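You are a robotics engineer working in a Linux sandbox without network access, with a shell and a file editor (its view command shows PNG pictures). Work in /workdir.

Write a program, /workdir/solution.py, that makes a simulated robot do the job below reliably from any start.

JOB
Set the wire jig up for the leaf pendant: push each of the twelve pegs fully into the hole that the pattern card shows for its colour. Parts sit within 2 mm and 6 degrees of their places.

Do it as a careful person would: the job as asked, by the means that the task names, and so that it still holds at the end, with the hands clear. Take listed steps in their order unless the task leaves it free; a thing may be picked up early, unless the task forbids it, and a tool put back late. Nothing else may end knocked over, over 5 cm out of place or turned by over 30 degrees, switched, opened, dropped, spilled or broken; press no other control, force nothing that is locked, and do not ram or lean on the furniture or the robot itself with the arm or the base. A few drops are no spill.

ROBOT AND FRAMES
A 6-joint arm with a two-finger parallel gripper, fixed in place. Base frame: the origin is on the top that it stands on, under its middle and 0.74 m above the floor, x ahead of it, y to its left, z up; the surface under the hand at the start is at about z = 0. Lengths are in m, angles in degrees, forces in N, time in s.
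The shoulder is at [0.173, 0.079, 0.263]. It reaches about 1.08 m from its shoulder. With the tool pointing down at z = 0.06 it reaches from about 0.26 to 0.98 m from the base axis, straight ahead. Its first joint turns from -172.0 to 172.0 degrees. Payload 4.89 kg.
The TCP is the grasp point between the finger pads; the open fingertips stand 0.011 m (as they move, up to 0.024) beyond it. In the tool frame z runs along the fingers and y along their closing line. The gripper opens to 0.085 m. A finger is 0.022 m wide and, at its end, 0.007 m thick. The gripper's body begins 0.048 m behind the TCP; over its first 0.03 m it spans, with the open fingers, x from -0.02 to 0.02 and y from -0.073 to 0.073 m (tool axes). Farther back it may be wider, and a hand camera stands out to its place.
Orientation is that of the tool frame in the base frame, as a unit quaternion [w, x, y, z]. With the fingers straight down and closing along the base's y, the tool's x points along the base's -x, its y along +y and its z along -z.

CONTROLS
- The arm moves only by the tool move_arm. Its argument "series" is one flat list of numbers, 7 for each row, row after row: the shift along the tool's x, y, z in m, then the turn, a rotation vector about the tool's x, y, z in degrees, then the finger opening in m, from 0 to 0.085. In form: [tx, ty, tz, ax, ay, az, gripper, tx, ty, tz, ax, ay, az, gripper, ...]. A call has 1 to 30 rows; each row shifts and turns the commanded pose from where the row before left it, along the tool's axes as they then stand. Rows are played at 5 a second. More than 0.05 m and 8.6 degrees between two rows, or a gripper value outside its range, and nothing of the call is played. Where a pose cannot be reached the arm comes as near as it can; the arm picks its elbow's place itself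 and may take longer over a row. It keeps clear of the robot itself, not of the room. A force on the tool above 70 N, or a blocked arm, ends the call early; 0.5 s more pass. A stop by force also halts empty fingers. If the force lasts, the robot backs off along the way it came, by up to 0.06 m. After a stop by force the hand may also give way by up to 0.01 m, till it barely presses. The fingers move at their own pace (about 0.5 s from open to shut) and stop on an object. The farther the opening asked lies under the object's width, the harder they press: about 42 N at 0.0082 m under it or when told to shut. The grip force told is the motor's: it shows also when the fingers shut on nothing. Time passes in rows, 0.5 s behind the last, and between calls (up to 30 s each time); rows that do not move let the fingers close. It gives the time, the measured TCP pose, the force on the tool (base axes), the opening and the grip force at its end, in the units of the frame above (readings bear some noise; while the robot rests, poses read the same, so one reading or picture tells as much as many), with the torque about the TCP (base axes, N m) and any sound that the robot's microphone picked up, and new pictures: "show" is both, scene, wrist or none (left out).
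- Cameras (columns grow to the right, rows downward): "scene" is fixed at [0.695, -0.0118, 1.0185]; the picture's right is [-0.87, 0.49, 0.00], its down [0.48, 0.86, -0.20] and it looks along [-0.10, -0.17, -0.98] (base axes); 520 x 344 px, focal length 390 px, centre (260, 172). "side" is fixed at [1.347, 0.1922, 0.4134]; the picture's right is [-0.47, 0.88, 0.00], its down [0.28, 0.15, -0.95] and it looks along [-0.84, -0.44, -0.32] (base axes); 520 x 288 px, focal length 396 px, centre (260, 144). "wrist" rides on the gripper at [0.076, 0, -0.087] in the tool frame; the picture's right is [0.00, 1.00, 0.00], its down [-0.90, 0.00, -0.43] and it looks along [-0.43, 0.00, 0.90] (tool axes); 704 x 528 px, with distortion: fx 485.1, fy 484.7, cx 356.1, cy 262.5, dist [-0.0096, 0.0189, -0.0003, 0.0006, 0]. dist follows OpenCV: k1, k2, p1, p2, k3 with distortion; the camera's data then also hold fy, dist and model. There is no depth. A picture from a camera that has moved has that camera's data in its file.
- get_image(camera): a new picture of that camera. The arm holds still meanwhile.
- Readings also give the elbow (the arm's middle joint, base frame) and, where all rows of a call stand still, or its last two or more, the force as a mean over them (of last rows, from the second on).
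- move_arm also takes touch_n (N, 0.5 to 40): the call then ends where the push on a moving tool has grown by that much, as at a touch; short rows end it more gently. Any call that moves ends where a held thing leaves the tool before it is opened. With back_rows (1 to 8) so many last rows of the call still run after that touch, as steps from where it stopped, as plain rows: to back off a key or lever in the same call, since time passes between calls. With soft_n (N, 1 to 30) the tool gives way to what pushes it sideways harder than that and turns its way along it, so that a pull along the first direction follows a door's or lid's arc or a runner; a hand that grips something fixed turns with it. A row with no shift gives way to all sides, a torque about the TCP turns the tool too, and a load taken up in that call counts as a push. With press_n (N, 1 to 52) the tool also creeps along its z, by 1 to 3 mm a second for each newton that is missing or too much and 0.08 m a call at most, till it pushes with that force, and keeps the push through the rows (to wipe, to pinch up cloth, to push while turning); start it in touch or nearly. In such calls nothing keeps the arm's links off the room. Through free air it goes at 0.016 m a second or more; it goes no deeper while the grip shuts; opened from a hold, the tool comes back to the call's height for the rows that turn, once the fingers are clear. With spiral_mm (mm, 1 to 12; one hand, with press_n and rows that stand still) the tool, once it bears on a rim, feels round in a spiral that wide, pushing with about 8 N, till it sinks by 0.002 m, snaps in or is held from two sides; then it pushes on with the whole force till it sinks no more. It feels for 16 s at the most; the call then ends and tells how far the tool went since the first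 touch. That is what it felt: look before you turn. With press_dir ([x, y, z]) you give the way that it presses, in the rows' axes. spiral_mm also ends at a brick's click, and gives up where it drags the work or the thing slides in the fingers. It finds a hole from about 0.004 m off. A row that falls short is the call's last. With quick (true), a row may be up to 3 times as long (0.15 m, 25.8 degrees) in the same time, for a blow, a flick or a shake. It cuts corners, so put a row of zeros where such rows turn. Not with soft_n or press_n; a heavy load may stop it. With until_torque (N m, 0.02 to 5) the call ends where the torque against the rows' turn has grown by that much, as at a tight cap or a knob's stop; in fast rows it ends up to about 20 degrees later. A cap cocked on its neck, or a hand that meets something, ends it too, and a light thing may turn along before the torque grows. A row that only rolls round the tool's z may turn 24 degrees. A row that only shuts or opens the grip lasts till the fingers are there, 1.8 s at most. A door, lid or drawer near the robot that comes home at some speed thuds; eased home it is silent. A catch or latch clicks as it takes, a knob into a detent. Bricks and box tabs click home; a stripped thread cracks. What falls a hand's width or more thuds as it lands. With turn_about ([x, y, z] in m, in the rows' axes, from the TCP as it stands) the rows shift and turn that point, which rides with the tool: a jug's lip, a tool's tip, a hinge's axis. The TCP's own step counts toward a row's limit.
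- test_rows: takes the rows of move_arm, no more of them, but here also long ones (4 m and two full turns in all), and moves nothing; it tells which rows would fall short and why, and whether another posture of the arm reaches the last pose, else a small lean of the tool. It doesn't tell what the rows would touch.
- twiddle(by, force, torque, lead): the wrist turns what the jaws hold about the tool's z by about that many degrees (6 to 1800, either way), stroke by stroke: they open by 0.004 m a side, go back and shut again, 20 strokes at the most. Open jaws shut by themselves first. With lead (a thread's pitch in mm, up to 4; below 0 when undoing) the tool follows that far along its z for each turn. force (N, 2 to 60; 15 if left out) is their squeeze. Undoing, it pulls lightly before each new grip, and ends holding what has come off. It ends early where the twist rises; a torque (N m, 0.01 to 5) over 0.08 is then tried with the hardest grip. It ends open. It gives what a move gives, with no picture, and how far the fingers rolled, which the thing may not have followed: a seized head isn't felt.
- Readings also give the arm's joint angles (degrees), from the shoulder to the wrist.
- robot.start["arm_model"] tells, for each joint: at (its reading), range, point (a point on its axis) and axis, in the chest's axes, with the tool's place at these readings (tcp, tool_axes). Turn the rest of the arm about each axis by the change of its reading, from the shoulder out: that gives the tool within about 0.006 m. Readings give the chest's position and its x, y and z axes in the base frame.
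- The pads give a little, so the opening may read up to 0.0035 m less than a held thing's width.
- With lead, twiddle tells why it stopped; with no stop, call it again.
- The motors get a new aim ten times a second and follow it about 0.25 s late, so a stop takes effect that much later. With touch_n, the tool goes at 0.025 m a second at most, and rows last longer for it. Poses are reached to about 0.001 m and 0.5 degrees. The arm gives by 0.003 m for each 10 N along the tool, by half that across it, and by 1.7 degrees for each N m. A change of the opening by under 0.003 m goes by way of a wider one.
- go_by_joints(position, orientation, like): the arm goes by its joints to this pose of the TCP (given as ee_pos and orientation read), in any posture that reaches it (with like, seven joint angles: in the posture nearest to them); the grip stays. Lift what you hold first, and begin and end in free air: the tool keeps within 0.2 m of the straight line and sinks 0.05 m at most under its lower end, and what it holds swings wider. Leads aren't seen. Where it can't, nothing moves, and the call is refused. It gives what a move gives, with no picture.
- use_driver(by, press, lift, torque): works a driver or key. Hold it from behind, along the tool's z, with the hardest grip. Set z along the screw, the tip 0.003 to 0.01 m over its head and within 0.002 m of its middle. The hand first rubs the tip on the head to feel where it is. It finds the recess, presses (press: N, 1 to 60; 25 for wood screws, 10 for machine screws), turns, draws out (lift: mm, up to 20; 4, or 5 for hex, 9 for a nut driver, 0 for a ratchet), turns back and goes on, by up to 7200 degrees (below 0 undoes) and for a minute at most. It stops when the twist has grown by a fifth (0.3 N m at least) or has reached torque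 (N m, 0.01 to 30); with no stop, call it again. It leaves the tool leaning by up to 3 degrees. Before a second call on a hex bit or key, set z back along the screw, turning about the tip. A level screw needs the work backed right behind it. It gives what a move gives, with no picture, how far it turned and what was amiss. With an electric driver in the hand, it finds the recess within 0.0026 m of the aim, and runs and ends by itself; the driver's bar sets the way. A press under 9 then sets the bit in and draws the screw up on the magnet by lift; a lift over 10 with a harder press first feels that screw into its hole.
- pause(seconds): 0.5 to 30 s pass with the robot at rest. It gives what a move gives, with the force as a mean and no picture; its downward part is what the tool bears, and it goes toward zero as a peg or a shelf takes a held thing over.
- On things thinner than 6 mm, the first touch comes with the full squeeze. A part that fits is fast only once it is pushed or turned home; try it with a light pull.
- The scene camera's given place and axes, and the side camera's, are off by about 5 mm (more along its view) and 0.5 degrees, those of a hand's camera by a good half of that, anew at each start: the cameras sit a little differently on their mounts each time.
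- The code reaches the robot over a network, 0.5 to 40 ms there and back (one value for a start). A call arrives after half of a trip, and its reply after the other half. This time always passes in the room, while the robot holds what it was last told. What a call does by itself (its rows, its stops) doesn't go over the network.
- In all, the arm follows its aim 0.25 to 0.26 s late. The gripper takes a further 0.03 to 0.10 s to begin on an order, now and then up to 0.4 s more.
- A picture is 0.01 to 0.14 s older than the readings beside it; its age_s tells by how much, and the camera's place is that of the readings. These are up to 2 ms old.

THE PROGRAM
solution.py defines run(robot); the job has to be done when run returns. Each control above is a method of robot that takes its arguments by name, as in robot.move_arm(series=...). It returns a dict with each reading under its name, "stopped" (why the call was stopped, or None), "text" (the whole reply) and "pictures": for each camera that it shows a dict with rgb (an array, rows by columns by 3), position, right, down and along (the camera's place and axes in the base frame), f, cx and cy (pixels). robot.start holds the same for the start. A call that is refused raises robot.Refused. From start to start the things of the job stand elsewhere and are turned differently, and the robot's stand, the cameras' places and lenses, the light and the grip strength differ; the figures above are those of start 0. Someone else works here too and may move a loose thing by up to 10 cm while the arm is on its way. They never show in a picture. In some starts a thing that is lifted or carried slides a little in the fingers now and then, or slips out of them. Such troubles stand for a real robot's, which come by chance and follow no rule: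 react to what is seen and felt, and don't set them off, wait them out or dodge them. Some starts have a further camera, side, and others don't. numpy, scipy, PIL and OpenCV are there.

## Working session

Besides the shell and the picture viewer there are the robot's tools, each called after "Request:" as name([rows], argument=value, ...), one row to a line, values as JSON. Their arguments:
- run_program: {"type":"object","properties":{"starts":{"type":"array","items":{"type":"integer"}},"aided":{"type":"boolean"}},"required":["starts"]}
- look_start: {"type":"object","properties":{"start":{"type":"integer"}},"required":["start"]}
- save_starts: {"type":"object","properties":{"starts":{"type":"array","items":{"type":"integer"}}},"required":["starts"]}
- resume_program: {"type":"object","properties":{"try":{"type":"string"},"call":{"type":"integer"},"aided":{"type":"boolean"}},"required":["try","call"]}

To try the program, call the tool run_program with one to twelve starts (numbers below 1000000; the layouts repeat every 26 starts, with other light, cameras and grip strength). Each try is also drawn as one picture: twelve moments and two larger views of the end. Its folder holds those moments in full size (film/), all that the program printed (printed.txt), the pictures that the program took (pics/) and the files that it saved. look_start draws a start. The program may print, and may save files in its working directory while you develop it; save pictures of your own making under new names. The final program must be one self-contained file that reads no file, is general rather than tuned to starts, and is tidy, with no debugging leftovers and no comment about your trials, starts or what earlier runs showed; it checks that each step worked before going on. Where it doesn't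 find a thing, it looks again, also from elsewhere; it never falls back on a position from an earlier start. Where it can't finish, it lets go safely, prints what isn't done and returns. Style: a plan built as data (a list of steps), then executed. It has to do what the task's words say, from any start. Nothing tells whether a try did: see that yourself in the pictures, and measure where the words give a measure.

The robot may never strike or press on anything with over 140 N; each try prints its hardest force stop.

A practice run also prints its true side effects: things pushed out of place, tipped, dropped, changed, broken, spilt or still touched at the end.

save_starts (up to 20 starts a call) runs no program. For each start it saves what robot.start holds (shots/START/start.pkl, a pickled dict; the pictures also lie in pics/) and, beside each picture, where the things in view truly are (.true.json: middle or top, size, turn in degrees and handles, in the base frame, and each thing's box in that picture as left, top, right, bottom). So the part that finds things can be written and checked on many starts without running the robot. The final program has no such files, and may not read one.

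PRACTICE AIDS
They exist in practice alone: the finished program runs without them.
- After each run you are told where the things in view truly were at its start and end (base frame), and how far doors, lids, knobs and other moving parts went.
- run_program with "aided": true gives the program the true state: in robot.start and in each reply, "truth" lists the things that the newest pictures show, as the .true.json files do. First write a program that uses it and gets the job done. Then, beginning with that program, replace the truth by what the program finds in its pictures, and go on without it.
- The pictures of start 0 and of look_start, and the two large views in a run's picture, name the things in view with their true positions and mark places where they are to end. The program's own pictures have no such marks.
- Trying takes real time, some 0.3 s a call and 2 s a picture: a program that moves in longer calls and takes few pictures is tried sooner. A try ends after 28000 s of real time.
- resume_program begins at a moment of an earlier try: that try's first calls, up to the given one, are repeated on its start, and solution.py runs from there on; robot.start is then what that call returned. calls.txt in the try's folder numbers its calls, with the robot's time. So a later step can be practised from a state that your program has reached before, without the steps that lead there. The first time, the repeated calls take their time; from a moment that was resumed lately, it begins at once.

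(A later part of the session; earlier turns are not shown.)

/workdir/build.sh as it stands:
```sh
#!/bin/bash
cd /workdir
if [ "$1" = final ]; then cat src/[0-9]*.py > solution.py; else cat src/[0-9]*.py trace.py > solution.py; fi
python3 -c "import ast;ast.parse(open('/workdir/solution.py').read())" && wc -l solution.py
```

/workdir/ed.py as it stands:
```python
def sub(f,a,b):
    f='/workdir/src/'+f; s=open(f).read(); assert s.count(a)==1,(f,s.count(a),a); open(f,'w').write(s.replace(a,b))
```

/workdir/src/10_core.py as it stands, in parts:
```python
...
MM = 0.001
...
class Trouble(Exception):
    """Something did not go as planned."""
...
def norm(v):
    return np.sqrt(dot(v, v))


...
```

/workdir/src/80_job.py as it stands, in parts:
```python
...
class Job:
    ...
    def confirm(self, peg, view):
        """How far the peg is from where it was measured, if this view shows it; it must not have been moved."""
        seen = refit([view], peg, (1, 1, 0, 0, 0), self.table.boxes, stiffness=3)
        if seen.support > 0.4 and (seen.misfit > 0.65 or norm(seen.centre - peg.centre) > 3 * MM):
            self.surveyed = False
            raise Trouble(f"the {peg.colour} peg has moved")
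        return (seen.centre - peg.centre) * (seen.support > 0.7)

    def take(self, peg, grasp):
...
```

```bash
cd /workdir && cp -r src src_bak2 && python3 - <<'E'
from ed import sub
sub('80_job.py', """        if seen.support > 0.4 and (seen.misfit > 0.65 or norm(seen.centre - peg.centre) > 3 * MM):
            self.surveyed = False
            raise Trouble(f"the {peg.colour} peg has moved")
        return (seen.centre - peg.centre) * (seen.support > 0.7)
""", """        if seen.support > 0.4 and (seen.misfit > 0.87 or norm(seen.centre - peg.centre) > 3 * MM):
            self.surveyed = False
            raise Trouble(f"the {peg.colour} peg has moved")
        return (seen.centre - peg.centre) * (seen.support > 0.7 and seen.misfit < 0.65)
""")
E
./build.sh final && cat src/10_core.py src/20_solids.py src/30_view.py src/40_jig.py
```

```text
1653 solution.py
"""Sets a wire jig up: every peg goes into the hole that the pattern card shows for its colour.

The hand camera is calibrated on the jig's grid of holes, the card is read, and a plan is made
with one step for each marked hole. A step finds a peg of the right colour, turns it pin-down
by regrasping if need be, pushes it home and checks it.

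Lengths are in metres and angles in degrees. A tool pose is a position and a rotation matrix.
"""
import contextlib
import copy
import itertools
from dataclasses import dataclass, field, replace
from functools import cached_property

import cv2
import numpy as np
from scipy.optimize import least_squares
from scipy.spatial import KDTree
from scipy.spatial.transform import Rotation

MM = 0.001
UP = np.array([0.0, 0.0, 1.0])

# Pegs: a coloured head on a steel pin.
PEG_COUNT = 12
HEAD_RADIUS = {"green": 15 * MM, "blue": 11 * MM, "red": 8 * MM, "yellow": 6 * MM}
HEAD_HALF, ROUNDING = 10 * MM, 0.3 * MM
PIN_LENGTH, PIN_RADIUS = 11 * MM, 2.5 * MM

# The jig. Its frame lies on the table under the middle hole, x along the letters, y along the numbers.
COLUMNS, ROWS, PITCH = "ABCDEFGHJKL", 9, 16 * MM
PLATE_TOP, BOARD_TOP = 27 * MM, 16 * MM
PLATE = np.array([[-105, -90], [95, 80]]) * MM
BOARD = np.array([[-120, -92], [110, 82]]) * MM
LABEL_STRIPS = np.array([[[-103, -72], [-90, 72]], [[-88, -88], [88, -75]]]) * MM
GRID = np.array([(i - len(COLUMNS) // 2, j - ROWS // 2) for j in range(ROWS) for i in range(len(COLUMNS))])
HOLE_NAMES = [f"{letter}{j + 1}" for j in range(ROWS) for letter in COLUMNS]

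# The other things on the table.
HOLDER = np.array([90, 150, 22]) * MM
HOLDER_HOLES = np.array([(x, y, 22) for x in (-24, 24) for y in (-50, 0, 50)]) * MM
HOLDER_TOP = np.array([(x, y, 1) for x in np.linspace(-0.45, 0.45, 7) for y in np.linspace(-0.47, 0.47, 11)]) * HOLDER
REEL_RADIUS, REEL_TOP = 28 * MM, 30 * MM
CARD_LENGTH = 0.31

# The gripper, and the room that it is given.
FULL_OPENING, PAD_HALF = 85 * MM, 11 * MM
GRASP_PLAY = np.array([13, 9, 6]) * MM
RELEASE, PUSH_ROOM, HOVER = 8 * MM, 2 * MM, 60 * MM
STEEPEST = 56
SKEWS = (0, 10, 20, 90, 80, 30, 70, 40, 60, 50)
PUSH = 10
ROUNDS = 4

# The hand camera on its mount, in the tool frame.
CAMERA_PLACE = np.array([76.4, 0.0, -86.4]) * MM
CAMERA_AXES = Rotation.from_euler("zy", [90, -25.5], degrees=True).as_matrix()


class Trouble(Exception):
    """Something did not go as planned."""


class OutOfReach(Trouble):
    """No pose or no way was found; nothing has moved."""


# ---------------------------------------------------------------- geometry

def unit(v):
    return v / np.maximum(np.linalg.norm(v, axis=-1, keepdims=True), 1e-12)


def dot(a, b):
    return np.sum(a * b, axis=-1)


def norm(v):
    return np.sqrt(dot(v, v))


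def angle(a, b):
    return np.degrees(np.arccos(np.clip(dot(unit(a), unit(b)), -1, 1)))


def heading(degrees):
    t = np.radians(degrees)
    return np.stack([np.cos(t), np.sin(t), np.zeros_like(t)], -1)


def turn(axis, degrees):
    return Rotation.from_rotvec(unit(np.asarray(axis, float)) * np.radians(degrees)).as_matrix()


def apply(rotation, v):
    return np.einsum("...ij,...j->...i", rotation, v)


def combinations(*values):
    """Every combination of the values, as one flat array for each list."""
    return [a.ravel() for a in np.meshgrid(*values, indexing="ij")]


def joined(groups):
    """Groups of arrays joined into one group."""
    return [np.concatenate(parts) for parts in zip(*groups)]


@dataclass
class Frame:
    origin: np.ndarray
    axes: np.ndarray

    @classmethod
    def level(cls, x, y, yaw):
        return cls(np.array([x, y, 0.0]), turn(UP, yaw))

    @property
    def yaw(self):
        return np.degrees(np.arctan2(self.axes[1, 0], self.axes[0, 0]))

    def world(self, local):
        return self.origin + np.asarray(local) @ self.axes.T

    def local(self, world):
        return (world - self.origin) @ self.axes


BASE = Frame(np.zeros(3), np.eye(3))


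def hole_places(jig):
    return jig.world(np.c_[GRID * PITCH, np.full(len(GRID), PLATE_TOP)])


class Kinematics:
    """Closed-form joint angles of the arm, in the elbow-up posture that it starts in."""

    def __init__(self, start):
        model, chest = start["arm_model"], np.array(start["chest position"])
        points, tcp = np.array(model["point"]) + chest, np.array(model["tcp"]) + chest
        across, along = np.array(model["axis"][1]), np.array(model["tool_axes"][2])
        self.base = points[0]
        self.hand = (tcp - points[5]) @ along
        wrist = tcp - self.hand * along
        self.offset = (wrist - self.base) @ across
        plane = np.array([np.cross(across, UP), UP])
        chain = (np.array([points[1], points[3], points[4], wrist]) - self.base) @ plane.T
        self.shoulder = chain[0]
        self.upper, self.fore, self.link = norm(np.diff(chain, axis=0))
        self.ranges = np.delete(np.array(model["range"]), 2, axis=0)
        self.barred = []

    def wrist(self, position, along):
        """The wrist centre, the axis of the arm's hinges and the axis of the fifth joint."""
        centre = position - self.hand * along
        d = centre - self.base
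        swing = np.arctan2(d[..., 1], d[..., 0]) - np.arcsin(np.clip(self.offset / norm(d[..., :2]), -1, 1))
        across = heading(np.degrees(swing) + 90)
        return centre, across, unit(np.cross(across, along))

    def joints(self, position, rotation):
        along, side = rotation[..., 2], rotation[..., 0]
        centre, across, fifth = self.wrist(position, along)
        out = np.cross(across, UP)
        reach = centre + self.link * fifth - self.base
        dx, dz = dot(reach, out) - self.shoulder[0], reach[..., 2] - self.shoulder[1]
        bend = (dx ** 2 + dz ** 2 - self.upper ** 2 - self.fore ** 2) / (2 * self.upper * self.fore)
        elbow = np.arccos(np.clip(bend, -1, 1))
        lift = np.arctan2(dx, dz) - np.arctan2(self.fore * np.sin(elbow), self.upper + self.fore * np.cos(elbow))
        pitch = lift + elbow - np.arctan2(-dot(fifth, out), -fifth[..., 2]) + np.pi / 2
        roll = np.arctan2(dot(np.cross(fifth, side), along), dot(fifth, side))
        return np.degrees(np.stack([np.arctan2(out[..., 1], out[..., 0]), lift, elbow, pitch,
                                    np.arccos(np.clip(dot(across, along), -1, 1)), roll], -1))

    def reaches(self, position, rotation, slack=0.0):
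        q = self.joints(position, rotation)
        margin = np.array([5, 5, 8, 5, 5, 10]) + slack
        inside = ((q > self.ranges[:, 0] + margin) & (q < self.ranges[:, 1] - margin)).all(-1)
        inside &= norm((position - self.base)[..., :2]) > 0.28
        for posture in self.barred:
            inside &= np.abs(q - posture)[..., :5].max(-1) > 8
        return inside & (np.abs(q[..., 4] - 90) < 62) & (q[..., 2] < 150) & (q[..., 0] > -104 + slack)

    def orient(self, position, along, roll):
        """The tool's rotation that has the fingers along a direction and the last joint at roll."""
        fifth, t = self.wrist(position, along)[2], np.radians(roll)[..., None]
        side = fifth * np.cos(t) + np.cross(along, fifth) * np.sin(t)
        return np.stack([side, np.cross(along, side), along], -1)

    def between(self, start, goal, share):
        """Poses on the straight way from start to goal; the last joint never passes its stop."""
        t = np.asarray(share)[:, None]
        position = (1 - t) * start[0] + t * goal[0]
        roll = (1 - t[:, 0]) * self.joints(*start)[5] + t[:, 0] * self.joints(*goal)[5]
        return position, self.orient(position, unit((1 - t) * start[1][:, 2] + t * goal[1][:, 2]), roll)


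# ---------------------------------------------------------------- solids

@dataclass
class Box:
    frame: Frame
    half: np.ndarray

    @classmethod
    def spanning(cls, frame, low, high):
        low, high = np.asarray(low, float), np.asarray(high, float)
        return cls(Frame(frame.world((low + high) / 2), frame.axes), (high - low) / 2)

    def distance(self, points):
        outside = np.abs(self.frame.local(points)) - self.half
        return norm(np.maximum(outside, 0)) + np.minimum(outside.max(-1), 0)

    def hides(self, eye, points):
        start, way = self.frame.local(eye), (points - eye) @ self.frame.axes
        way = np.where(np.abs(way) < 1e-9, 1e-9, way)
        a, b = (-self.half - start) / way, (self.half - start) / way
        enter, leave = np.minimum(a, b).max(-1), np.maximum(a, b).min(-1)
        return (enter < leave) & (enter < 1) & (leave > 0)


def cylinder_distance(points, centre, axis, radius, half):
    offset = points - centre
    along = dot(offset, axis)
    a, b = np.abs(along) - half, np.sqrt(np.maximum(dot(offset, offset) - along ** 2, 0)) - radius
    return np.hypot(np.maximum(a, 0), np.maximum(b, 0)) + np.minimum(np.maximum(a, b), 0)


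@dataclass
class Drum:
    """An upright cylinder."""
    centre: np.ndarray
    radius: float
    half: float

    def distance(self, points):
        return cylinder_distance(points, self.centre, UP, self.radius, self.half)


@dataclass(eq=False)
class Peg:
    """centre is the middle of the head; axis points from the head to the pin."""
    colour: str
    centre: np.ndarray
    axis: np.ndarray
    misfit: float = 0.0
    support: float = 0.0
    pin_known: bool = True

    @property
    def radius(self):
        return HEAD_RADIUS[self.colour]

    @property
    def tip(self):
        return self.centre + (HEAD_HALF + PIN_LENGTH) * self.axis

    @property
    def tilt(self):
        return angle(self.axis, -UP)

    @property
    def lowest(self):
        rim = self.centre[2] - HEAD_HALF * abs(self.axis[2]) - self.radius * norm(self.axis[:2])
        return min(rim, self.tip[2] - PIN_RADIUS * norm(self.axis[:2]))

    def distance(self, points):
        pin = self.centre + (HEAD_HALF + PIN_LENGTH / 2) * self.axis
        return np.minimum(cylinder_distance(points, self.centre, self.axis, self.radius, HEAD_HALF),
                          cylinder_distance(points, pin, self.axis, PIN_RADIUS, PIN_LENGTH / 2))

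    def hides(self, eye, points):
        way = unit(points - eye)
        closest = np.minimum(dot(self.centre - eye, way), norm(points - eye))
        probes = eye[..., None, :] + way[..., None, :] * (closest[..., None] + np.linspace(-12, 0, 4) * MM)[..., None]
        return (cylinder_distance(probes, self.centre, self.axis, self.radius, HEAD_HALF) < 0.5 * MM).any(-1)


def fingertip(opening):
    """How far the fingertips stand beyond the TCP."""
    return np.interp(opening / MM, [12, 20, 30, 40, 60, 85], [24.3, 24.1, 23.4, 22.7, 18.9, 10.9]) * MM


def finger_points(opening):
    """Points on the outside of both fingers, in the tool frame, each with its radius."""
    gap, tip = opening / MM / 2, fingertip(opening) / MM
    pad = [(x, gap + y, tip - z, 0) for x in (-11, -5.5, 0, 5.5, 11) for y in (0, 3.5, 7)
           for z in (0, 5, 10, 16, 23, 30, 37) if abs(x) == 11 or y == 0 or z == 0]
    back = [(x * (8 + 6 * t), gap + y, tip - 6 - 40 * t, 0) for x in (-1, 0, 1) for t in np.linspace(0, 1, 7)
            for y in np.arange(13.5 + 18.5 * t, 9, -6 if x else -99)]
    bars = [(7, gap + 26, tip - 48, 60, -78, 8), (14, gap + 7, tip - 44, 13, -81, 7)]
    links = [(x, y0 + t * (y1 - y0), z0 + t * (z1 - z0), radius)
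             for side, y0, z0, y1, z1, radius in bars for x in (-side, side) for t in np.linspace(0, 1, 5)]
    one = np.array(pad + back + links) * MM
    return np.vstack([one, one * [1, -1, 1, 1]])


# The palm, the camera with its stalk, the box opposite and the wrist, as spheres in the tool frame.
HAND_SPHERES = np.array([(0, y, -68, 22) for y in (-22, 0, 22)] + [(0, y, -88, 14) for y in (-58, 58)]
                        + [(82, 0, -96, 26), (52, 0, -110, 12), (-43, 0, -100, 31)]
                        + [(0, 0, z, 44) for z in range(-120, -290, -28)]) * MM
ARM_RADIUS = 58 * MM
TABLE_TOP = Box.spanning(BASE, [-2, -2, -1], [2, 2, 0])
PLINTH = Box.spanning(BASE, [-0.3, -0.21, 0], [0.16, 0.21, 0.12])


def arm_spheres(kinematics, position, rotation):
    """Centres of spheres that cover the wrist's housings and the lower forearm."""
    centre, across, fifth = kinematics.wrist(position, rotation[..., 2])
    hinge = centre + kinematics.link * fifth
    forearm = hinge - kinematics.offset * across
    q = np.radians(kinematics.joints(position, rotation))
    slope = (q[..., 1] + q[..., 2])[..., None]
    back = -np.sin(slope) * np.cross(across, UP) - np.cos(slope) * UP
    return np.stack([(centre + hinge) / 2, hinge, hinge + 0.02 * fifth, (hinge + forearm) / 2, forearm,
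                     forearm - 0.02 * across, forearm + 0.08 * back, forearm + 0.16 * back], -2)


def clearance(solids, points, radii=0.0):
    """The least gap between each group of points and the solids."""
    gap = np.full(points.shape[:-2], 1.0)
    if not points.size:
        return gap
    flat = points.reshape(-1, 3)
    low, high = flat.min(0), flat.max(0)
    for solid in solids:
        if solid.distance((low + high) / 2) < norm(high - low) / 2 + np.max(radii) + 0.03:
            gap = np.minimum(gap, (solid.distance(points) - radii).min(-1))
    return gap


def carried(position, rotation, local):
    return position[..., None, :] + local[..., :3] @ np.swapaxes(rotation, -1, -2)


# ---------------------------------------------------------------- pictures

class View:
    """A picture with its camera."""

    def __init__(self, picture):
        self.rgb = np.asarray(picture["rgb"], np.float32)
        self.size = np.array(self.rgb.shape[1::-1])
        self.focal = np.array([picture["f"], picture.get("fy", picture["f"])])
        self.centre = np.array([picture["cx"], picture["cy"]])
        self.lens = np.asarray(picture.get("dist", np.zeros(5)), float)
        axes = Rotation.from_matrix(np.array([picture["right"], picture["down"], picture["along"]]).T)
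        self.given = Frame(np.array(picture["position"], float), axes.as_matrix())
        self.camera = self.given

    def correct(self, mount):
        """Apply the calibrated error of the mount: a shift and a rotation vector in the camera's axes."""
        self.camera = Frame(self.given.world(mount[:3]), self.given.axes @ Rotation.from_rotvec(mount[3:]).as_matrix())

    def project(self, points):
        local = self.camera.local(points)
        x, y = np.moveaxis(np.clip(local[..., :2] / np.maximum(local[..., 2:], 1e-4), -3, 3), -1, 0)
        k1, k2, p1, p2, k3 = self.lens
        r2 = x * x + y * y
        radial = 1 + r2 * (k1 + r2 * (k2 + r2 * k3))
        return self.centre + self.focal * np.stack([x * radial + 2 * p1 * x * y + p2 * (r2 + 2 * x * x),
                                                    y * radial + 2 * p2 * x * y + p1 * (r2 + 2 * y * y)], -1)

    def rays(self, pixels):
        if not len(pixels):
            return np.zeros((0, 3))
        matrix = np.array([[self.focal[0], 0, self.centre[0]], [0, self.focal[1], self.centre[1]], [0, 0, 1]])
        flat = cv2.undistortPoints(np.asarray(pixels, float).reshape(-1, 1, 2), matrix, self.lens)[:, 0]
        return unit(np.c_[flat, np.ones(len(flat))]) @ self.camera.axes.T

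    def at_height(self, pixels, height):
        rays = self.rays(pixels)
        return self.camera.origin + rays * ((height - self.camera.origin[2]) / np.minimum(rays[:, 2], -0.05))[:, None]

    def shows(self, pixels, border=1):
        return ((pixels >= border) & (pixels <= self.size - 1 - border)).all(-1)

    def read(self, image, points, outside=0.0):
        """The image's values where the points appear."""
        pixels = self.project(points).astype(np.float32).reshape(-1, points.shape[-2], 2)
        values = [cv2.remap(image, part, None, cv2.INTER_LINEAR, borderValue=outside)
                  for part in np.array_split(pixels, 1 + len(pixels) // 30000)]
        return np.concatenate(values).reshape(points.shape[:-1] + image.shape[2:])

    def from_above(self, image, frame, corners, height, step, fill=0):
        """The image as it lies on a level plane; columns run along the frame's x, rows along its y."""
        x, y = np.meshgrid(*(np.arange(low, high, step) for low, high in np.transpose(corners)))
        return self.read(image, frame.world(np.stack([x, y, np.full_like(x, height)], -1)), fill)


@dataclass
class Optics:
    """What calibration found: the mount's error, the colour of white and the table's saturation."""
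    mount: np.ndarray
    white: np.ndarray
    table: float = 0.45


class HandView(View):
    """A picture of the calibrated hand camera, sorted into colours."""

    def __init__(self, picture, opening, optics):
        super().__init__(picture)
        self.correct(optics.mount)
        self.opening, self.optics = opening, optics
        self.balanced = cv2.GaussianBlur(self.rgb, (0, 0), 0.8) / optics.white + 4
        rotation = self.given.axes @ CAMERA_AXES.T
        self.tool = Frame(self.given.origin - rotation @ CAMERA_PLACE, rotation)

    @cached_property
    def saturation(self):
        return 1 - self.balanced.min(-1) / self.balanced.max(-1)

    @cached_property
    def masks(self):
        """Each colour's patches, with their edges halfway between the colour and what is round it."""
        r, g, b = np.moveaxis(self.balanced, -1, 0)
        dull = 1 - self.optics.table
        tests = {"red": (np.maximum(g, b) < 0.5 * r, 0.85 * r - g),
                 "green": (np.maximum(r, b) < 0.82 * g, g - 0.85 * r),
                 "blue": (np.maximum(r, g) < 0.78 * b, b - dull * r),
                 "yellow": ((b < 0.74 * dull * r) & (g > 0.72 * r) & (g < 1.05 * r), dull * r - b)}
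        masks = {}
        for colour, (rough, strength) in tests.items():
            rough, strength = (rough & (r + g + b > 45)).astype(np.uint8), np.maximum(strength, 0)
            halfway = (cv2.dilate(strength, np.ones((7, 7))) + cv2.erode(strength, np.ones((7, 7)))) / 2
            core, fringe = cv2.erode(rough, np.ones((5, 5))), cv2.dilate(rough, np.ones((3, 3)))
            masks[colour] = core | (fringe & (strength > halfway))
        return masks

    @cached_property
    def wood(self):
        """One where brown wood is seen, going by its hue, which glare does not change."""
        r, g, b = np.moveaxis(self.balanced, -1, 0)
        return self.uncovered * ((g - b > 0.25 * (r - b)) & (g - b < 0.57 * (r - b)) & (self.saturation > 0.2))

    @cached_property
    def edges(self):
        """For each colour, the distance in pixels to the edge of its patches; below zero inside."""
        edges = {}
        for colour, mask in self.masks.items():
            inside, outside = (cv2.distanceTransform(m, cv2.DIST_L2, cv2.DIST_MASK_PRECISE) for m in (mask, 1 - mask))
            edges[colour] = cv2.GaussianBlur(np.minimum(outside, 99) - inside + mask - 0.5, (0, 0), 0.8)
        return edges

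    @cached_property
    def uncovered(self):
        """One where the fingers do not hide the scene."""
        free = np.ones(self.rgb.shape[:2], np.float32)
        for finger in np.split(self.project(self.tool.world(finger_points(self.opening)[:, :3])), 2):
            cv2.fillConvexPoly(free, cv2.convexHull(finger.astype(np.int32)), 0)
        return cv2.erode(free, np.ones((9, 9)))

    @cached_property
    def open_to(self):
        """For each colour, one where neither a finger nor a peg of another colour can hide it."""
        return {colour: self.uncovered * (sum(self.masks.values()) == mask) for colour, mask in self.masks.items()}

    def sees(self, points, boxes, colour=None):
        seen = self.read(self.open_to[colour] if colour else self.uncovered, points) > 0.5
        for box in boxes:
            seen &= ~box.hides(self.camera.origin, points)
        return seen

    def in_hand(self):
        """The same picture in the tool's frame, for what lies between the pads."""
        view = copy.copy(self)
        view.camera = Frame(self.tool.local(self.camera.origin), self.tool.axes.T @ self.camera.axes)
        view.open_to = dict.fromkeys(HEAD_RADIUS, np.ones_like(self.uncovered))
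        return view


def best_match(image, template, yaws):
    """Score, column, row and yaw at which the turned square template fits the image best."""
    middle, found = (len(template) - 1) / 2, []
    for yaw in yaws:
        matrix = cv2.getRotationMatrix2D((middle, middle), -float(yaw), 1)
        turned = cv2.warpAffine(template, matrix, template.shape, borderMode=cv2.BORDER_REPLICATE)
        _, score, _, place = cv2.minMaxLoc(cv2.matchTemplate(image, turned, cv2.TM_CCOEFF_NORMED))
        found.append((score, place[0] + middle, place[1] + middle, yaw))
    return max(found)


# ---------------------------------------------------------------- finding the jig

def jig_template(step, half=0.13):
    """How pale the jig looks from above, centred on its middle hole."""
    count = 2 * round(half / step) + 1
    ticks = (np.arange(4 * count) - (4 * count - 1) / 2) * step / 4
    points = np.stack(np.meshgrid(ticks, ticks), -1)
    image = np.full(points.shape[:2], 0.35, np.float32)
    for (low, high), value in [(BOARD, 0.2), (PLATE, 1.0), (LABEL_STRIPS[0], 0.35), (LABEL_STRIPS[1], 0.35)]:
        image[((points > low) & (points < high)).all(-1)] = value
    nearest = np.clip(np.round(points / PITCH), GRID.min(0), GRID.max(0)) * PITCH
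    image[norm(points - nearest) < 3 * MM] = 0.3
    return cv2.resize(image, (count, count), interpolation=cv2.INTER_AREA)


def match_jig(view, frame, corners, step, yaws):
    """The jig's frame within a region of a picture, and how well it fits."""
    pale = view.rgb.min(-1)
    image = view.from_above(pale, frame, corners, PLATE_TOP, step, float(np.median(pale)))
    score, column, row, yaw = best_match(image, jig_template(step), yaws)
    place = frame.world([corners[0][0] + column * step, corners[0][1] + row * step, 0])
    return Frame.level(place[0], place[1], frame.yaw + yaw), score


def search_jig(view):
    """The jig, wherever it stands in the picture and however it is turned."""
    width, height = view.size
    seen = view.at_height([(0, 0), (width, 0), (0, height), (width, height)], PLATE_TOP)[:, :2]
    corners = np.clip([seen.min(0), seen.max(0)], -1.1, 1.1) + [[-0.14], [0.14]]
    return match_jig(view, BASE, corners, 4 * MM, np.arange(0, 360, 3))


def refine_jig(view, jig):
    return match_jig(view, jig, [[-0.165, -0.165], [0.165, 0.165]], 1 * MM, np.arange(-5, 5.1, 0.5))


def dark_spots(view, widest):
    """Centres of the small round spots that are darker than their surroundings."""
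    grey = cv2.GaussianBlur(view.rgb.mean(-1), (0, 0), 0.7)
    around = cv2.morphologyEx(grey, cv2.MORPH_CLOSE, cv2.getStructuringElement(cv2.MORPH_ELLIPSE, (widest, widest)))
    _, _, stats, centres = cv2.connectedComponentsWithStats((grey < 0.82 * around).astype(np.uint8))
    width, height, area = stats[:, 2], stats[:, 3], stats[:, 4]
    return centres[(area > 8) & (np.maximum(width, height) < 0.75 * widest) & (area > 0.6 * width * height)]


def nearest_spots(pixels, spots):
    gaps = norm(pixels[:, None] - spots[None])
    return spots[gaps.argmin(1)], gaps.min(1)


def calibrate(views, guesses):
    """The jig's frame and the camera mount's error that explain the holes in all views."""
    pairs = []
    for view, guess in zip(views, guesses):
        spots = dark_spots(view, 25)
        expected = view.project(hole_places(guess))
        for tolerance in (7, 3, 2):
            seen, gaps = nearest_spots(expected, spots)
            found = gaps < tolerance
            if found.sum() < 40:
                raise Trouble("too few of the jig's holes can be seen")
            warp = cv2.findHomography(expected[found], seen[found], cv2.LMEDS)[0]
            expected = cv2.perspectiveTransform(expected[None], warp)[0]
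        pairs.append((view, found, seen[found]))

    def errors(x):
        holes = hole_places(Frame.level(*x[:3]))
        for view in views:
            view.correct(x[3:])
        misses = [(view.project(holes[found]) - seen).ravel() for view, found, seen in pairs]
        return np.concatenate(misses + [50 * x[3:]])

    first = np.r_[guesses[0].origin[:2], guesses[0].yaw, np.zeros(6)]
    fit = least_squares(errors, first, loss="soft_l1", f_scale=0.5, x_scale=[MM, MM, 0.1] + [MM] * 6)
    if np.sqrt(np.mean(errors(fit.x) ** 2)) > 1.0:
        raise Trouble("the views of the jig do not agree")
    return Frame.level(*fit.x[:3]), fit.x[3:]


def measure_optics(picture, jig, mount):
    """The plate shows what is white, and the commonest colour round it is the table's."""
    view = HandView(picture, FULL_OPENING, Optics(mount, np.ones(3)))
    white = np.median(view.from_above(view.rgb, jig, PLATE * 0.7, PLATE_TOP, 2 * MM), axis=(0, 1))
    view = HandView(picture, FULL_OPENING, Optics(mount, white / white.mean()))
    r, g, _ = np.moveaxis(view.balanced, -1, 0)
    return Optics(mount, view.optics.white, np.median(view.saturation[(view.saturation > 0.2) & (g > 0.75 * r)]))
```

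```bash
cd /workdir && cat src/45_things.py src/50_pegs.py src/55_table.py
```

```text
# ---------------------------------------------------------------- the card, the holders and the reels

def card_foot(view, jig):
    """The middle, the direction and the width of the line where the card meets the table."""
    corners, step = np.array([[-0.36, PLATE[1, 1] + 20 * MM], [0.36, 0.26]]), 1 * MM
    pale = view.from_above(view.saturation, jig, corners, 0, step, 1.0) < view.optics.table / 2
    pale = cv2.morphologyEx(pale.astype(np.uint8), cv2.MORPH_OPEN, np.ones((9, 9)))
    columns = np.flatnonzero(pale.any(0))
    edge = corners[0] + np.c_[columns, pale.argmax(0)[columns] - 0.5] * step
    if len(edge) < 200:
        raise Trouble("the card is not in view")
    lines = [np.polyfit(*edge[[i, i + 100]].T, 1) for i in range(0, len(edge) - 100, 5)]
    on_line = max((np.abs(np.polyval(line, edge[:, 0]) - edge[:, 1]) < 1.5 * MM for line in lines), key=np.sum)
    edge = edge[on_line]
    edge = max(np.split(edge, 1 + np.flatnonzero(np.diff(edge[:, 0]) > 45 * MM)), key=len)
    line = np.polyfit(*edge.T, 1)
    left, right = (jig.world([u, np.polyval(line, u), 0]) for u in edge[[0, -1], 0])
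    return (left + right) / 2, unit(right - left), norm(right - left)


def read_card(view, jig):
    """The card as a solid, and the colour that it shows for each marked hole."""
    foot, along, width = card_foot(view, jig)
    rays = view.rays(dark_spots(view, 15))
    pitches = np.arange(15, 35, 0.05) * MM

    def lattice(slope):
        """How well the spots form a square lattice if the card stands at this slope."""
        up = turn(along, slope) @ np.cross(UP, along)
        face = Frame(foot, np.stack([along, up, np.cross(along, up)], -1))
        eye, ways = face.local(view.camera.origin), rays @ face.axes
        spots = (eye - ways * eye[2] / ways[:, 2:])[:, :2]
        waves = np.exp(2j * np.pi * spots / pitches[:, None, None]).mean(1)
        best = np.abs(waves).sum(-1).argmax()
        return np.abs(waves[best]).sum(), face, spots, pitches[best], np.angle(waves[best]) / (2 * np.pi)

    _, face, spots, pitch, phase = max(map(lattice, np.arange(45, 85, 0.5)), key=lambda fit: fit[0])
    nodes = np.round(spots / pitch - phase)
    dots = {tuple(node) for node in nodes[norm(spots / pitch - phase - nodes) < 0.12]}
    middles = np.round(np.median(nodes, axis=0)) + GRID
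    counts = np.array([sum(tuple(node) in dots for node in GRID + middle) for middle in middles])
    middle, (second, best) = middles[counts.argmax()], np.sort(counts)[-2:]
    if best < 0.8 * len(GRID) or best - second < 4:
        raise Trouble("the card's grid is not clear")
    ring = face.world(np.c_[(GRID + middle + phase) * pitch, np.zeros(len(GRID))][:, None]
                      + 0.22 * pitch * heading(np.arange(0, 360, 30)))
    pattern = {name: colour for colour, mask in view.masks.items()
               for name, share in zip(HOLE_NAMES, view.read(mask, ring).mean(-1)) if share > 0.6}
    return Box.spanning(face, [-width / 2, 0, -0.15], [width / 2, CARD_LENGTH, 1.5 * MM]), pattern


def holder_box(frame):
    return Box.spanning(frame, HOLDER * [-0.5, -0.5, 0], HOLDER * [0.5, 0.5, 1])


def wood_share(views, points):
    """In what share of the views each point looks like brown wood, and whether any view shows it."""
    seen = sum(view.read(view.uncovered, points) for view in views)
    return sum(view.read(view.wood, points) for view in views) / np.maximum(seen, 0.1), seen > 0.5


def find_holders(views, jig):
    """The holders in the views, each found by the six holes in its brown top."""
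    spots = np.vstack([view.at_height(dark_spots(view, 31), HOLDER[2]) for view in views])
    spots = spots[(np.abs(jig.local(spots)[:, :2] - BOARD.mean(0)) > np.diff(BOARD, axis=0) / 2).any(-1)]
    if len(spots):
        spots = spots[wood_share(views, spots[:, None] + 8 * MM * heading(np.arange(0, 360, 30)))[0].mean(-1) > 0.7]
    if len(spots) < 3:
        return []
    index, hole, yaw = combinations(range(len(spots)), range(3), np.arange(0, 360, 2))
    rotations = Rotation.from_euler("z", yaw, degrees=True).as_matrix()
    origins = spots[index] - apply(rotations, HOLDER_HOLES[hole])
    holes = carried(origins, rotations, HOLDER_HOLES)
    gaps, nearest = KDTree(spots).query(holes)
    score = np.maximum(1 - (gaps / (4 * MM)) ** 2, 0).sum(-1)
    holders = []
    for i in np.argsort(-score)[:np.sum(score > 3.2)]:
        if any(holder.distance(origins[i]) < HOLDER[0] / 2 - 5 * MM for holder in holders):
            continue
        share, seen = wood_share(views, carried(origins[i], rotations[i], HOLDER_TOP)[None])
        if seen.mean() > 0.9 and share.mean() > 0.75:
            found = gaps[i] < 4 * MM
            model, shown = HOLDER_HOLES[found], spots[nearest[i, found]]
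            fit = least_squares(lambda x: (Frame.level(*x).world(model) - shown).ravel(), [*origins[i, :2], yaw[i]])
            holders.append(holder_box(Frame.level(*fit.x)))
    return holders


def find_reels(views, card):
    """The wire reels, known by the label inside their coloured rim."""
    centres = []
    for view, colour in itertools.product(views, ("red", "green", "blue")):
        contours, family = cv2.findContours(view.masks[colour], cv2.RETR_CCOMP, cv2.CHAIN_APPROX_NONE)
        for contour, (*_, parent) in zip(contours, family[0] if contours else []):
            label = view.at_height(contour, REEL_TOP)
            centre, radius = label.mean(0), norm(label - label.mean(0))
            fits = parent >= 0 and 0.4 * REEL_RADIUS < radius.min() and radius.max() < 0.9 * REEL_RADIUS
            new = all(norm(centre - other) > REEL_RADIUS for other in centres)
            if fits and new and not card.hides(view.camera.origin, centre):
                centres.append(centre)
    return [Drum(centre * [1, 1, 0.5], REEL_RADIUS + 1 * MM, REEL_TOP / 2) for centre in centres]


# ---------------------------------------------------------------- finding pegs
# A peg's pose is five numbers: the middle of the head, then the heading and the slope of the axis in radians.

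def pose_axis(poses):
    swing, slope = poses[..., 3], poses[..., 4]
    return np.stack([np.cos(swing) * np.cos(slope), np.sin(swing) * np.cos(slope), np.sin(slope)], -1)


def outline(centre, axis, radius, eye):
    """Points round the silhouette of a head: the near rim, the far rim and both sides."""
    radius, half = radius - ROUNDING, HEAD_HALF - ROUNDING
    offset = eye - centre
    along = dot(offset, axis)[..., None]
    toward = offset - along * axis
    spread = np.arccos(np.minimum(radius / np.maximum(norm(toward), 1e-9), 1))[..., None]
    rim, side = np.linspace(-1, 1, 12), np.linspace(-0.6, 0.6, 4)
    around = np.concatenate([np.pi + (np.pi - spread) * rim, spread * rim, spread + 0 * side, -spread + 0 * side], -1)
    level = np.where(spread > 0, np.r_[np.ones(12), -np.ones(12), side, side], 1) * np.sign(along)
    toward, axis = unit(toward)[..., None, :], axis[..., None, :]
    return (centre[..., None, :] + half * level[..., None] * axis
            + radius * (np.cos(around)[..., None] * toward + np.sin(around)[..., None] * np.cross(axis, toward)))


def edge_gaps(views, colour, centre, axis, boxes=None):
    """How far outside the colour's patches the outlines lie; given the boxes, also which points can be seen."""
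    gaps, seen = [], []
    for view in views:
        points = outline(centre, axis, HEAD_RADIUS[colour], view.camera.origin)
        scale = np.abs(view.camera.local(centre)[..., 2:]) / view.focal[0]
        gaps.append(view.read(view.edges[colour], points, 99) * scale)
        if boxes is not None:
            seen.append(view.sees(points, boxes, colour) | (gaps[-1] < -0.5 * MM))
    return np.concatenate(gaps, -1), np.concatenate(seen, -1) if seen else None


def miss(gaps, tolerance=0.8 * MM):
    """Near zero for a point on an edge, near one for a point far from it."""
    return gaps ** 2 / (gaps ** 2 + tolerance ** 2)


def agreement(views, colour, centre, axis, boxes):
    """The mean miss of the visible outline, and how many whole outlines that is."""
    gaps, seen = edge_gaps(views, colour, centre, axis, boxes)
    return (seen * miss(gaps)).sum(-1) / np.maximum(seen.sum(-1), 1), seen.mean(-1) * len(views)


def fit_poses(views, colour, poses, free, boxes, stiffness=0.0):
    """Move the free parts of many poses at once until their outlines lie on the colour's edges."""
    steps, first = np.array([0.3 * MM] * 3 + [0.02] * 2), poses
    spring = np.ones(5) * stiffness * steps[0] ** 2
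    for tolerance in np.array([4, 4, 3, 2, 1.5, 1, 0.8, 0.8]) * MM:
        gaps, seen = edge_gaps(views, colour, poses[:, :3], pose_axis(poses), boxes)
        nudged = poses[:, None] + np.diag(steps)
        slopes = (edge_gaps(views, colour, nudged[..., :3], pose_axis(nudged))[0] - gaps[:, None]) * free[..., None]
        weighted = slopes * (seen * (1 - miss(gaps, tolerance)) ** 2)[:, None]
        normal = weighted @ np.swapaxes(slopes, 1, 2) + np.diag(spring + (0.1 * MM) ** 2)
        pull = weighted @ gaps[..., None] + (spring * (poses - first) / steps)[..., None]
        poses = poses - steps * np.clip(np.linalg.solve(normal, pull)[..., 0], -12, 12)
    return poses


def refit(views, peg, free, boxes, stiffness=0.0):
    """The peg moved to where the views show it."""
    pose = np.r_[peg.centre, np.arctan2(peg.axis[1], peg.axis[0]), np.arcsin(np.clip(peg.axis[2], -1, 1))]
    poses = fit_poses(views, peg.colour, pose[None], np.array([free]), boxes, stiffness)
    misfit, support = agreement(views, peg.colour, poses[:, :3], pose_axis(poses), boxes)
    return Peg(peg.colour, poses[0, :3], pose_axis(poses)[0], misfit[0], support[0])


def floor_under(points, boxes):
    """The height of the level surface below each point."""
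    floor = np.zeros(points.shape[:-1])
    for box in boxes:
        over = (np.abs(box.frame.local(points)) < box.half)[..., :2].all(-1) & (box.frame.axes[2, 2] > 0.99)
        floor = np.where(over, np.maximum(floor, box.frame.origin[2] + box.half[2]), floor)
    return floor


def first_guesses(views, colour, boxes, region):
    """Poses that could cause the colour's patches (standing, lying or leaning), and their free parts."""
    radius, upright = HEAD_RADIUS[colour], [0, -np.pi / 2]
    states = ([(height, *upright, 1, 1, 0, 0, 0) for height in (HEAD_HALF + PIN_LENGTH, HEAD_HALF)]
              + [(radius, swing, 0, 1, 1, 0, 1, 0) for swing in np.arange(4) * np.pi / 4]
              + [(radius + 8 * MM, swing, -0.7, 1, 1, 1, 1, 1) for swing in np.arange(5) * np.pi / 2.5])
    guesses = {}
    for view in views:
        size = view.focal[0] * radius / view.camera.origin[2]
        depth, pixels = -view.edges[colour] * view.uncovered, []
        while len(pixels) < 80 and depth.max() > 0.4 * size:
            pixels.append(cv2.minMaxLoc(depth)[3])
            cv2.circle(depth, pixels[-1], int(1.3 * size), 0, -1)
        floors = (0, BOARD_TOP, HOLDER[2], PLATE_TOP) if pixels else ()
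        for floor, (number, state) in itertools.product(floors, enumerate(states)):
            centres = view.at_height(pixels, floor + state[0])
            possible = region(centres) & view.sees(centres[None], boxes)[0]
            if floor:
                possible &= np.abs(floor_under(centres, boxes) - floor) < 1 * MM
            for other in views:
                inside = other.read(other.edges[colour], centres[None])[0] < 0.4 * size
                possible &= inside | ~other.sees(centres[None], boxes, colour)[0]
            for centre in centres[possible]:
                guesses.setdefault((number, *np.round(centre / (4 * MM))), np.r_[centre, state[1:]])
    guesses = np.reshape(list(guesses.values()), (-1, 10))
    return guesses[:, :5], guesses[:, 5:]


def pin_contrast(peg, views, boxes):
    """How much greyer or, before white, darker the pin's place is than its sides; None where it is hidden."""
    line = peg.centre + (HEAD_HALF + np.linspace(2.5, 9, 8)[:, None] * MM) * peg.axis
    contrasts = []
    for view in views:
        eye = view.camera.origin
        aside = 4.5 * MM * unit(np.cross(peg.axis, peg.centre - eye))
        points = np.stack([line, line + aside, line - aside])
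        saturation, light = view.read(view.saturation, points), view.read(view.balanced.mean(-1), points, 1)
        sides = np.where(saturation[1:] > 0.15, saturation[1:] - saturation[0], 1 - light[0] / light[1:])
        front = line + PIN_RADIUS * unit(eye - line)
        contrasts += list(np.maximum(sides.min(0), 0)[view.sees(front[None], boxes)[0] & ~peg.hides(eye, front)])
    return np.mean(contrasts) if len(contrasts) > 2 else None


def with_pin(peg, views, boxes):
    """The peg with its axis toward the end that has the pin."""
    ends, evidence = [peg, replace(peg, axis=-peg.axis)], []
    for end in ends:
        contrast = pin_contrast(end, views, boxes)
        impossible = end.tip[2] < -3 * MM or end.lowest > floor_under(end.centre, boxes) + 6 * MM
        evidence.append((0.0 if contrast is None else contrast - 0.06) - impossible)
    return replace(ends[int(np.argmax(evidence))], pin_known=abs(evidence[0] - evidence[1]) > 0.04)


def find_pegs(views, boxes, region, known=()):
    """The pegs within the region that the views show, apart from the known ones."""
    pegs = list(known)
    for colour, radius in HEAD_RADIUS.items():
        poses, free = first_guesses(views, colour, boxes, region)
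        if not len(poses):
            continue
        poses = fit_poses(views, colour, poses, free, boxes)
        centres, axes = poses[:, :3], pose_axis(poses)
        misfit, support = agreement(views, colour, centres, axes, boxes)
        merit = support * (1 - 1.4 * misfit - 0.2 * free[:, 2]) * region(centres)
        inside = [view.read(view.edges[colour], centres[None], 99)[0] < 0 for view in views]
        for i in np.argsort(-merit)[:np.sum(merit > 0.25)]:
            sights = [centres[i] + np.arange(-0.08, 0.08, 1 * MM)[:, None] * unit(centres[i] - view.camera.origin)
                      for view, hit in zip(views, inside) if hit[i]]
            alike = [peg for peg in pegs if peg.colour == colour]
            unexplained = any(clearance(alike, sight) > 2 * MM for sight in sights)
            if unexplained and all(peg.distance(centres[i]) > 0.6 * min(radius, HEAD_HALF) for peg in pegs):
                pegs.append(with_pin(Peg(colour, centres[i], axes[i], misfit[i], support[i]), views, boxes))
    return pegs[len(known):]


# ---------------------------------------------------------------- what is on the table

@dataclass
class Table:
    jig: Frame
    card: Box = None
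    holders: list = field(default_factory=list)
    reels: list = field(default_factory=list)
    loose: list = field(default_factory=list)
    seated: dict = field(default_factory=dict)
    bare: list = field(default_factory=list)

    def block(self, low, high, top):
        return Box.spanning(self.jig, [*low, 0], [*high, top])

    @property
    def boxes(self):
        jig = [self.block(*PLATE, PLATE_TOP), self.block(*BOARD, BOARD_TOP)]
        return jig + self.holders + ([self.card] if self.card else [])

    @property
    def unseen(self):
        """The space behind the jig that no picture has shown to be free."""
        back = PLATE[1, 1] + 0.04
        spans = [(0.43, 1), (-1, -0.43)] if self.card else [(-1, 1)]
        near = [self.block((left, back), (right, 1), 0.3) for left, right in spans]
        return near + [self.block((-1, back + 0.18), (1, 1), 1.5)]

    def pegs(self, but=None):
        return [peg for peg in self.loose + list(self.seated.values()) if peg is not but]

    def solids(self, but=None):
        return self.boxes + self.unseen + self.reels + self.pegs(but)

    def remove(self, peg):
        self.loose = [other for other in self.loose if other is not peg]
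        self.seated = {hole: other for hole, other in self.seated.items() if other is not peg}

    def seat(self, hole, colour):
        """The peg as it stands when it is fully home."""
        return Peg(colour, hole_places(self.jig)[HOLE_NAMES.index(hole)] + HEAD_HALF * UP, -UP)

    def note_holders(self, views):
        found = find_holders(views, self.jig)
        self.holders = found + [old for old in self.holders if not self.gone(old, views)
                                and all(new.distance(old.frame.origin) > 0.04 for new in found)]

    @staticmethod
    def gone(holder, views):
        share, seen = wood_share(views, holder.frame.world(HOLDER_TOP)[None])
        return seen.sum() > 20 and share[seen].mean() < 0.6

    def note_pegs(self, views, centre, reach):
        """Bring the loose pegs within reach of the centre up to date; gives those that the views show."""
        def region(points):
            return (norm(points - centre) < reach) & (clearance(self.reels, points[:, None]) > 2 * MM)

        def still_there(peg):
            point = peg.centre[None, None]
            lost = [view.sees(point, self.boxes, peg.colour) & (view.read(view.edges[peg.colour], point) > 3)
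                    for view in views]
            return not np.any(lost) and all(new.distance(peg.centre) > 3 * MM for new in found)

        found = find_pegs(views, self.boxes, region, list(self.seated.values()))
        self.loose = found + [peg for peg in self.loose if norm(peg.centre - centre) > reach + 0.02 or still_there(peg)]
        return found

    def note_bare_places(self, views):
        """Places before the jig with nothing but table top all round."""
        grid = combinations(np.arange(-0.15, 0.16, 0.05), np.arange(-0.27, -0.14, 0.04), [0])
        places = self.jig.world(np.stack(grid, -1))
        rings = places[:, None] + np.vstack([radius * heading(np.arange(0, 360, 20)) for radius in (0.02, 0.05)])
        plain = sum(view.read(view.uncovered * (np.abs(view.saturation - view.optics.table) < 0.1), rings)
                    for view in views)
        self.bare = list(places[(plain > 0.5).mean(-1) > 0.95]) or self.bare
```

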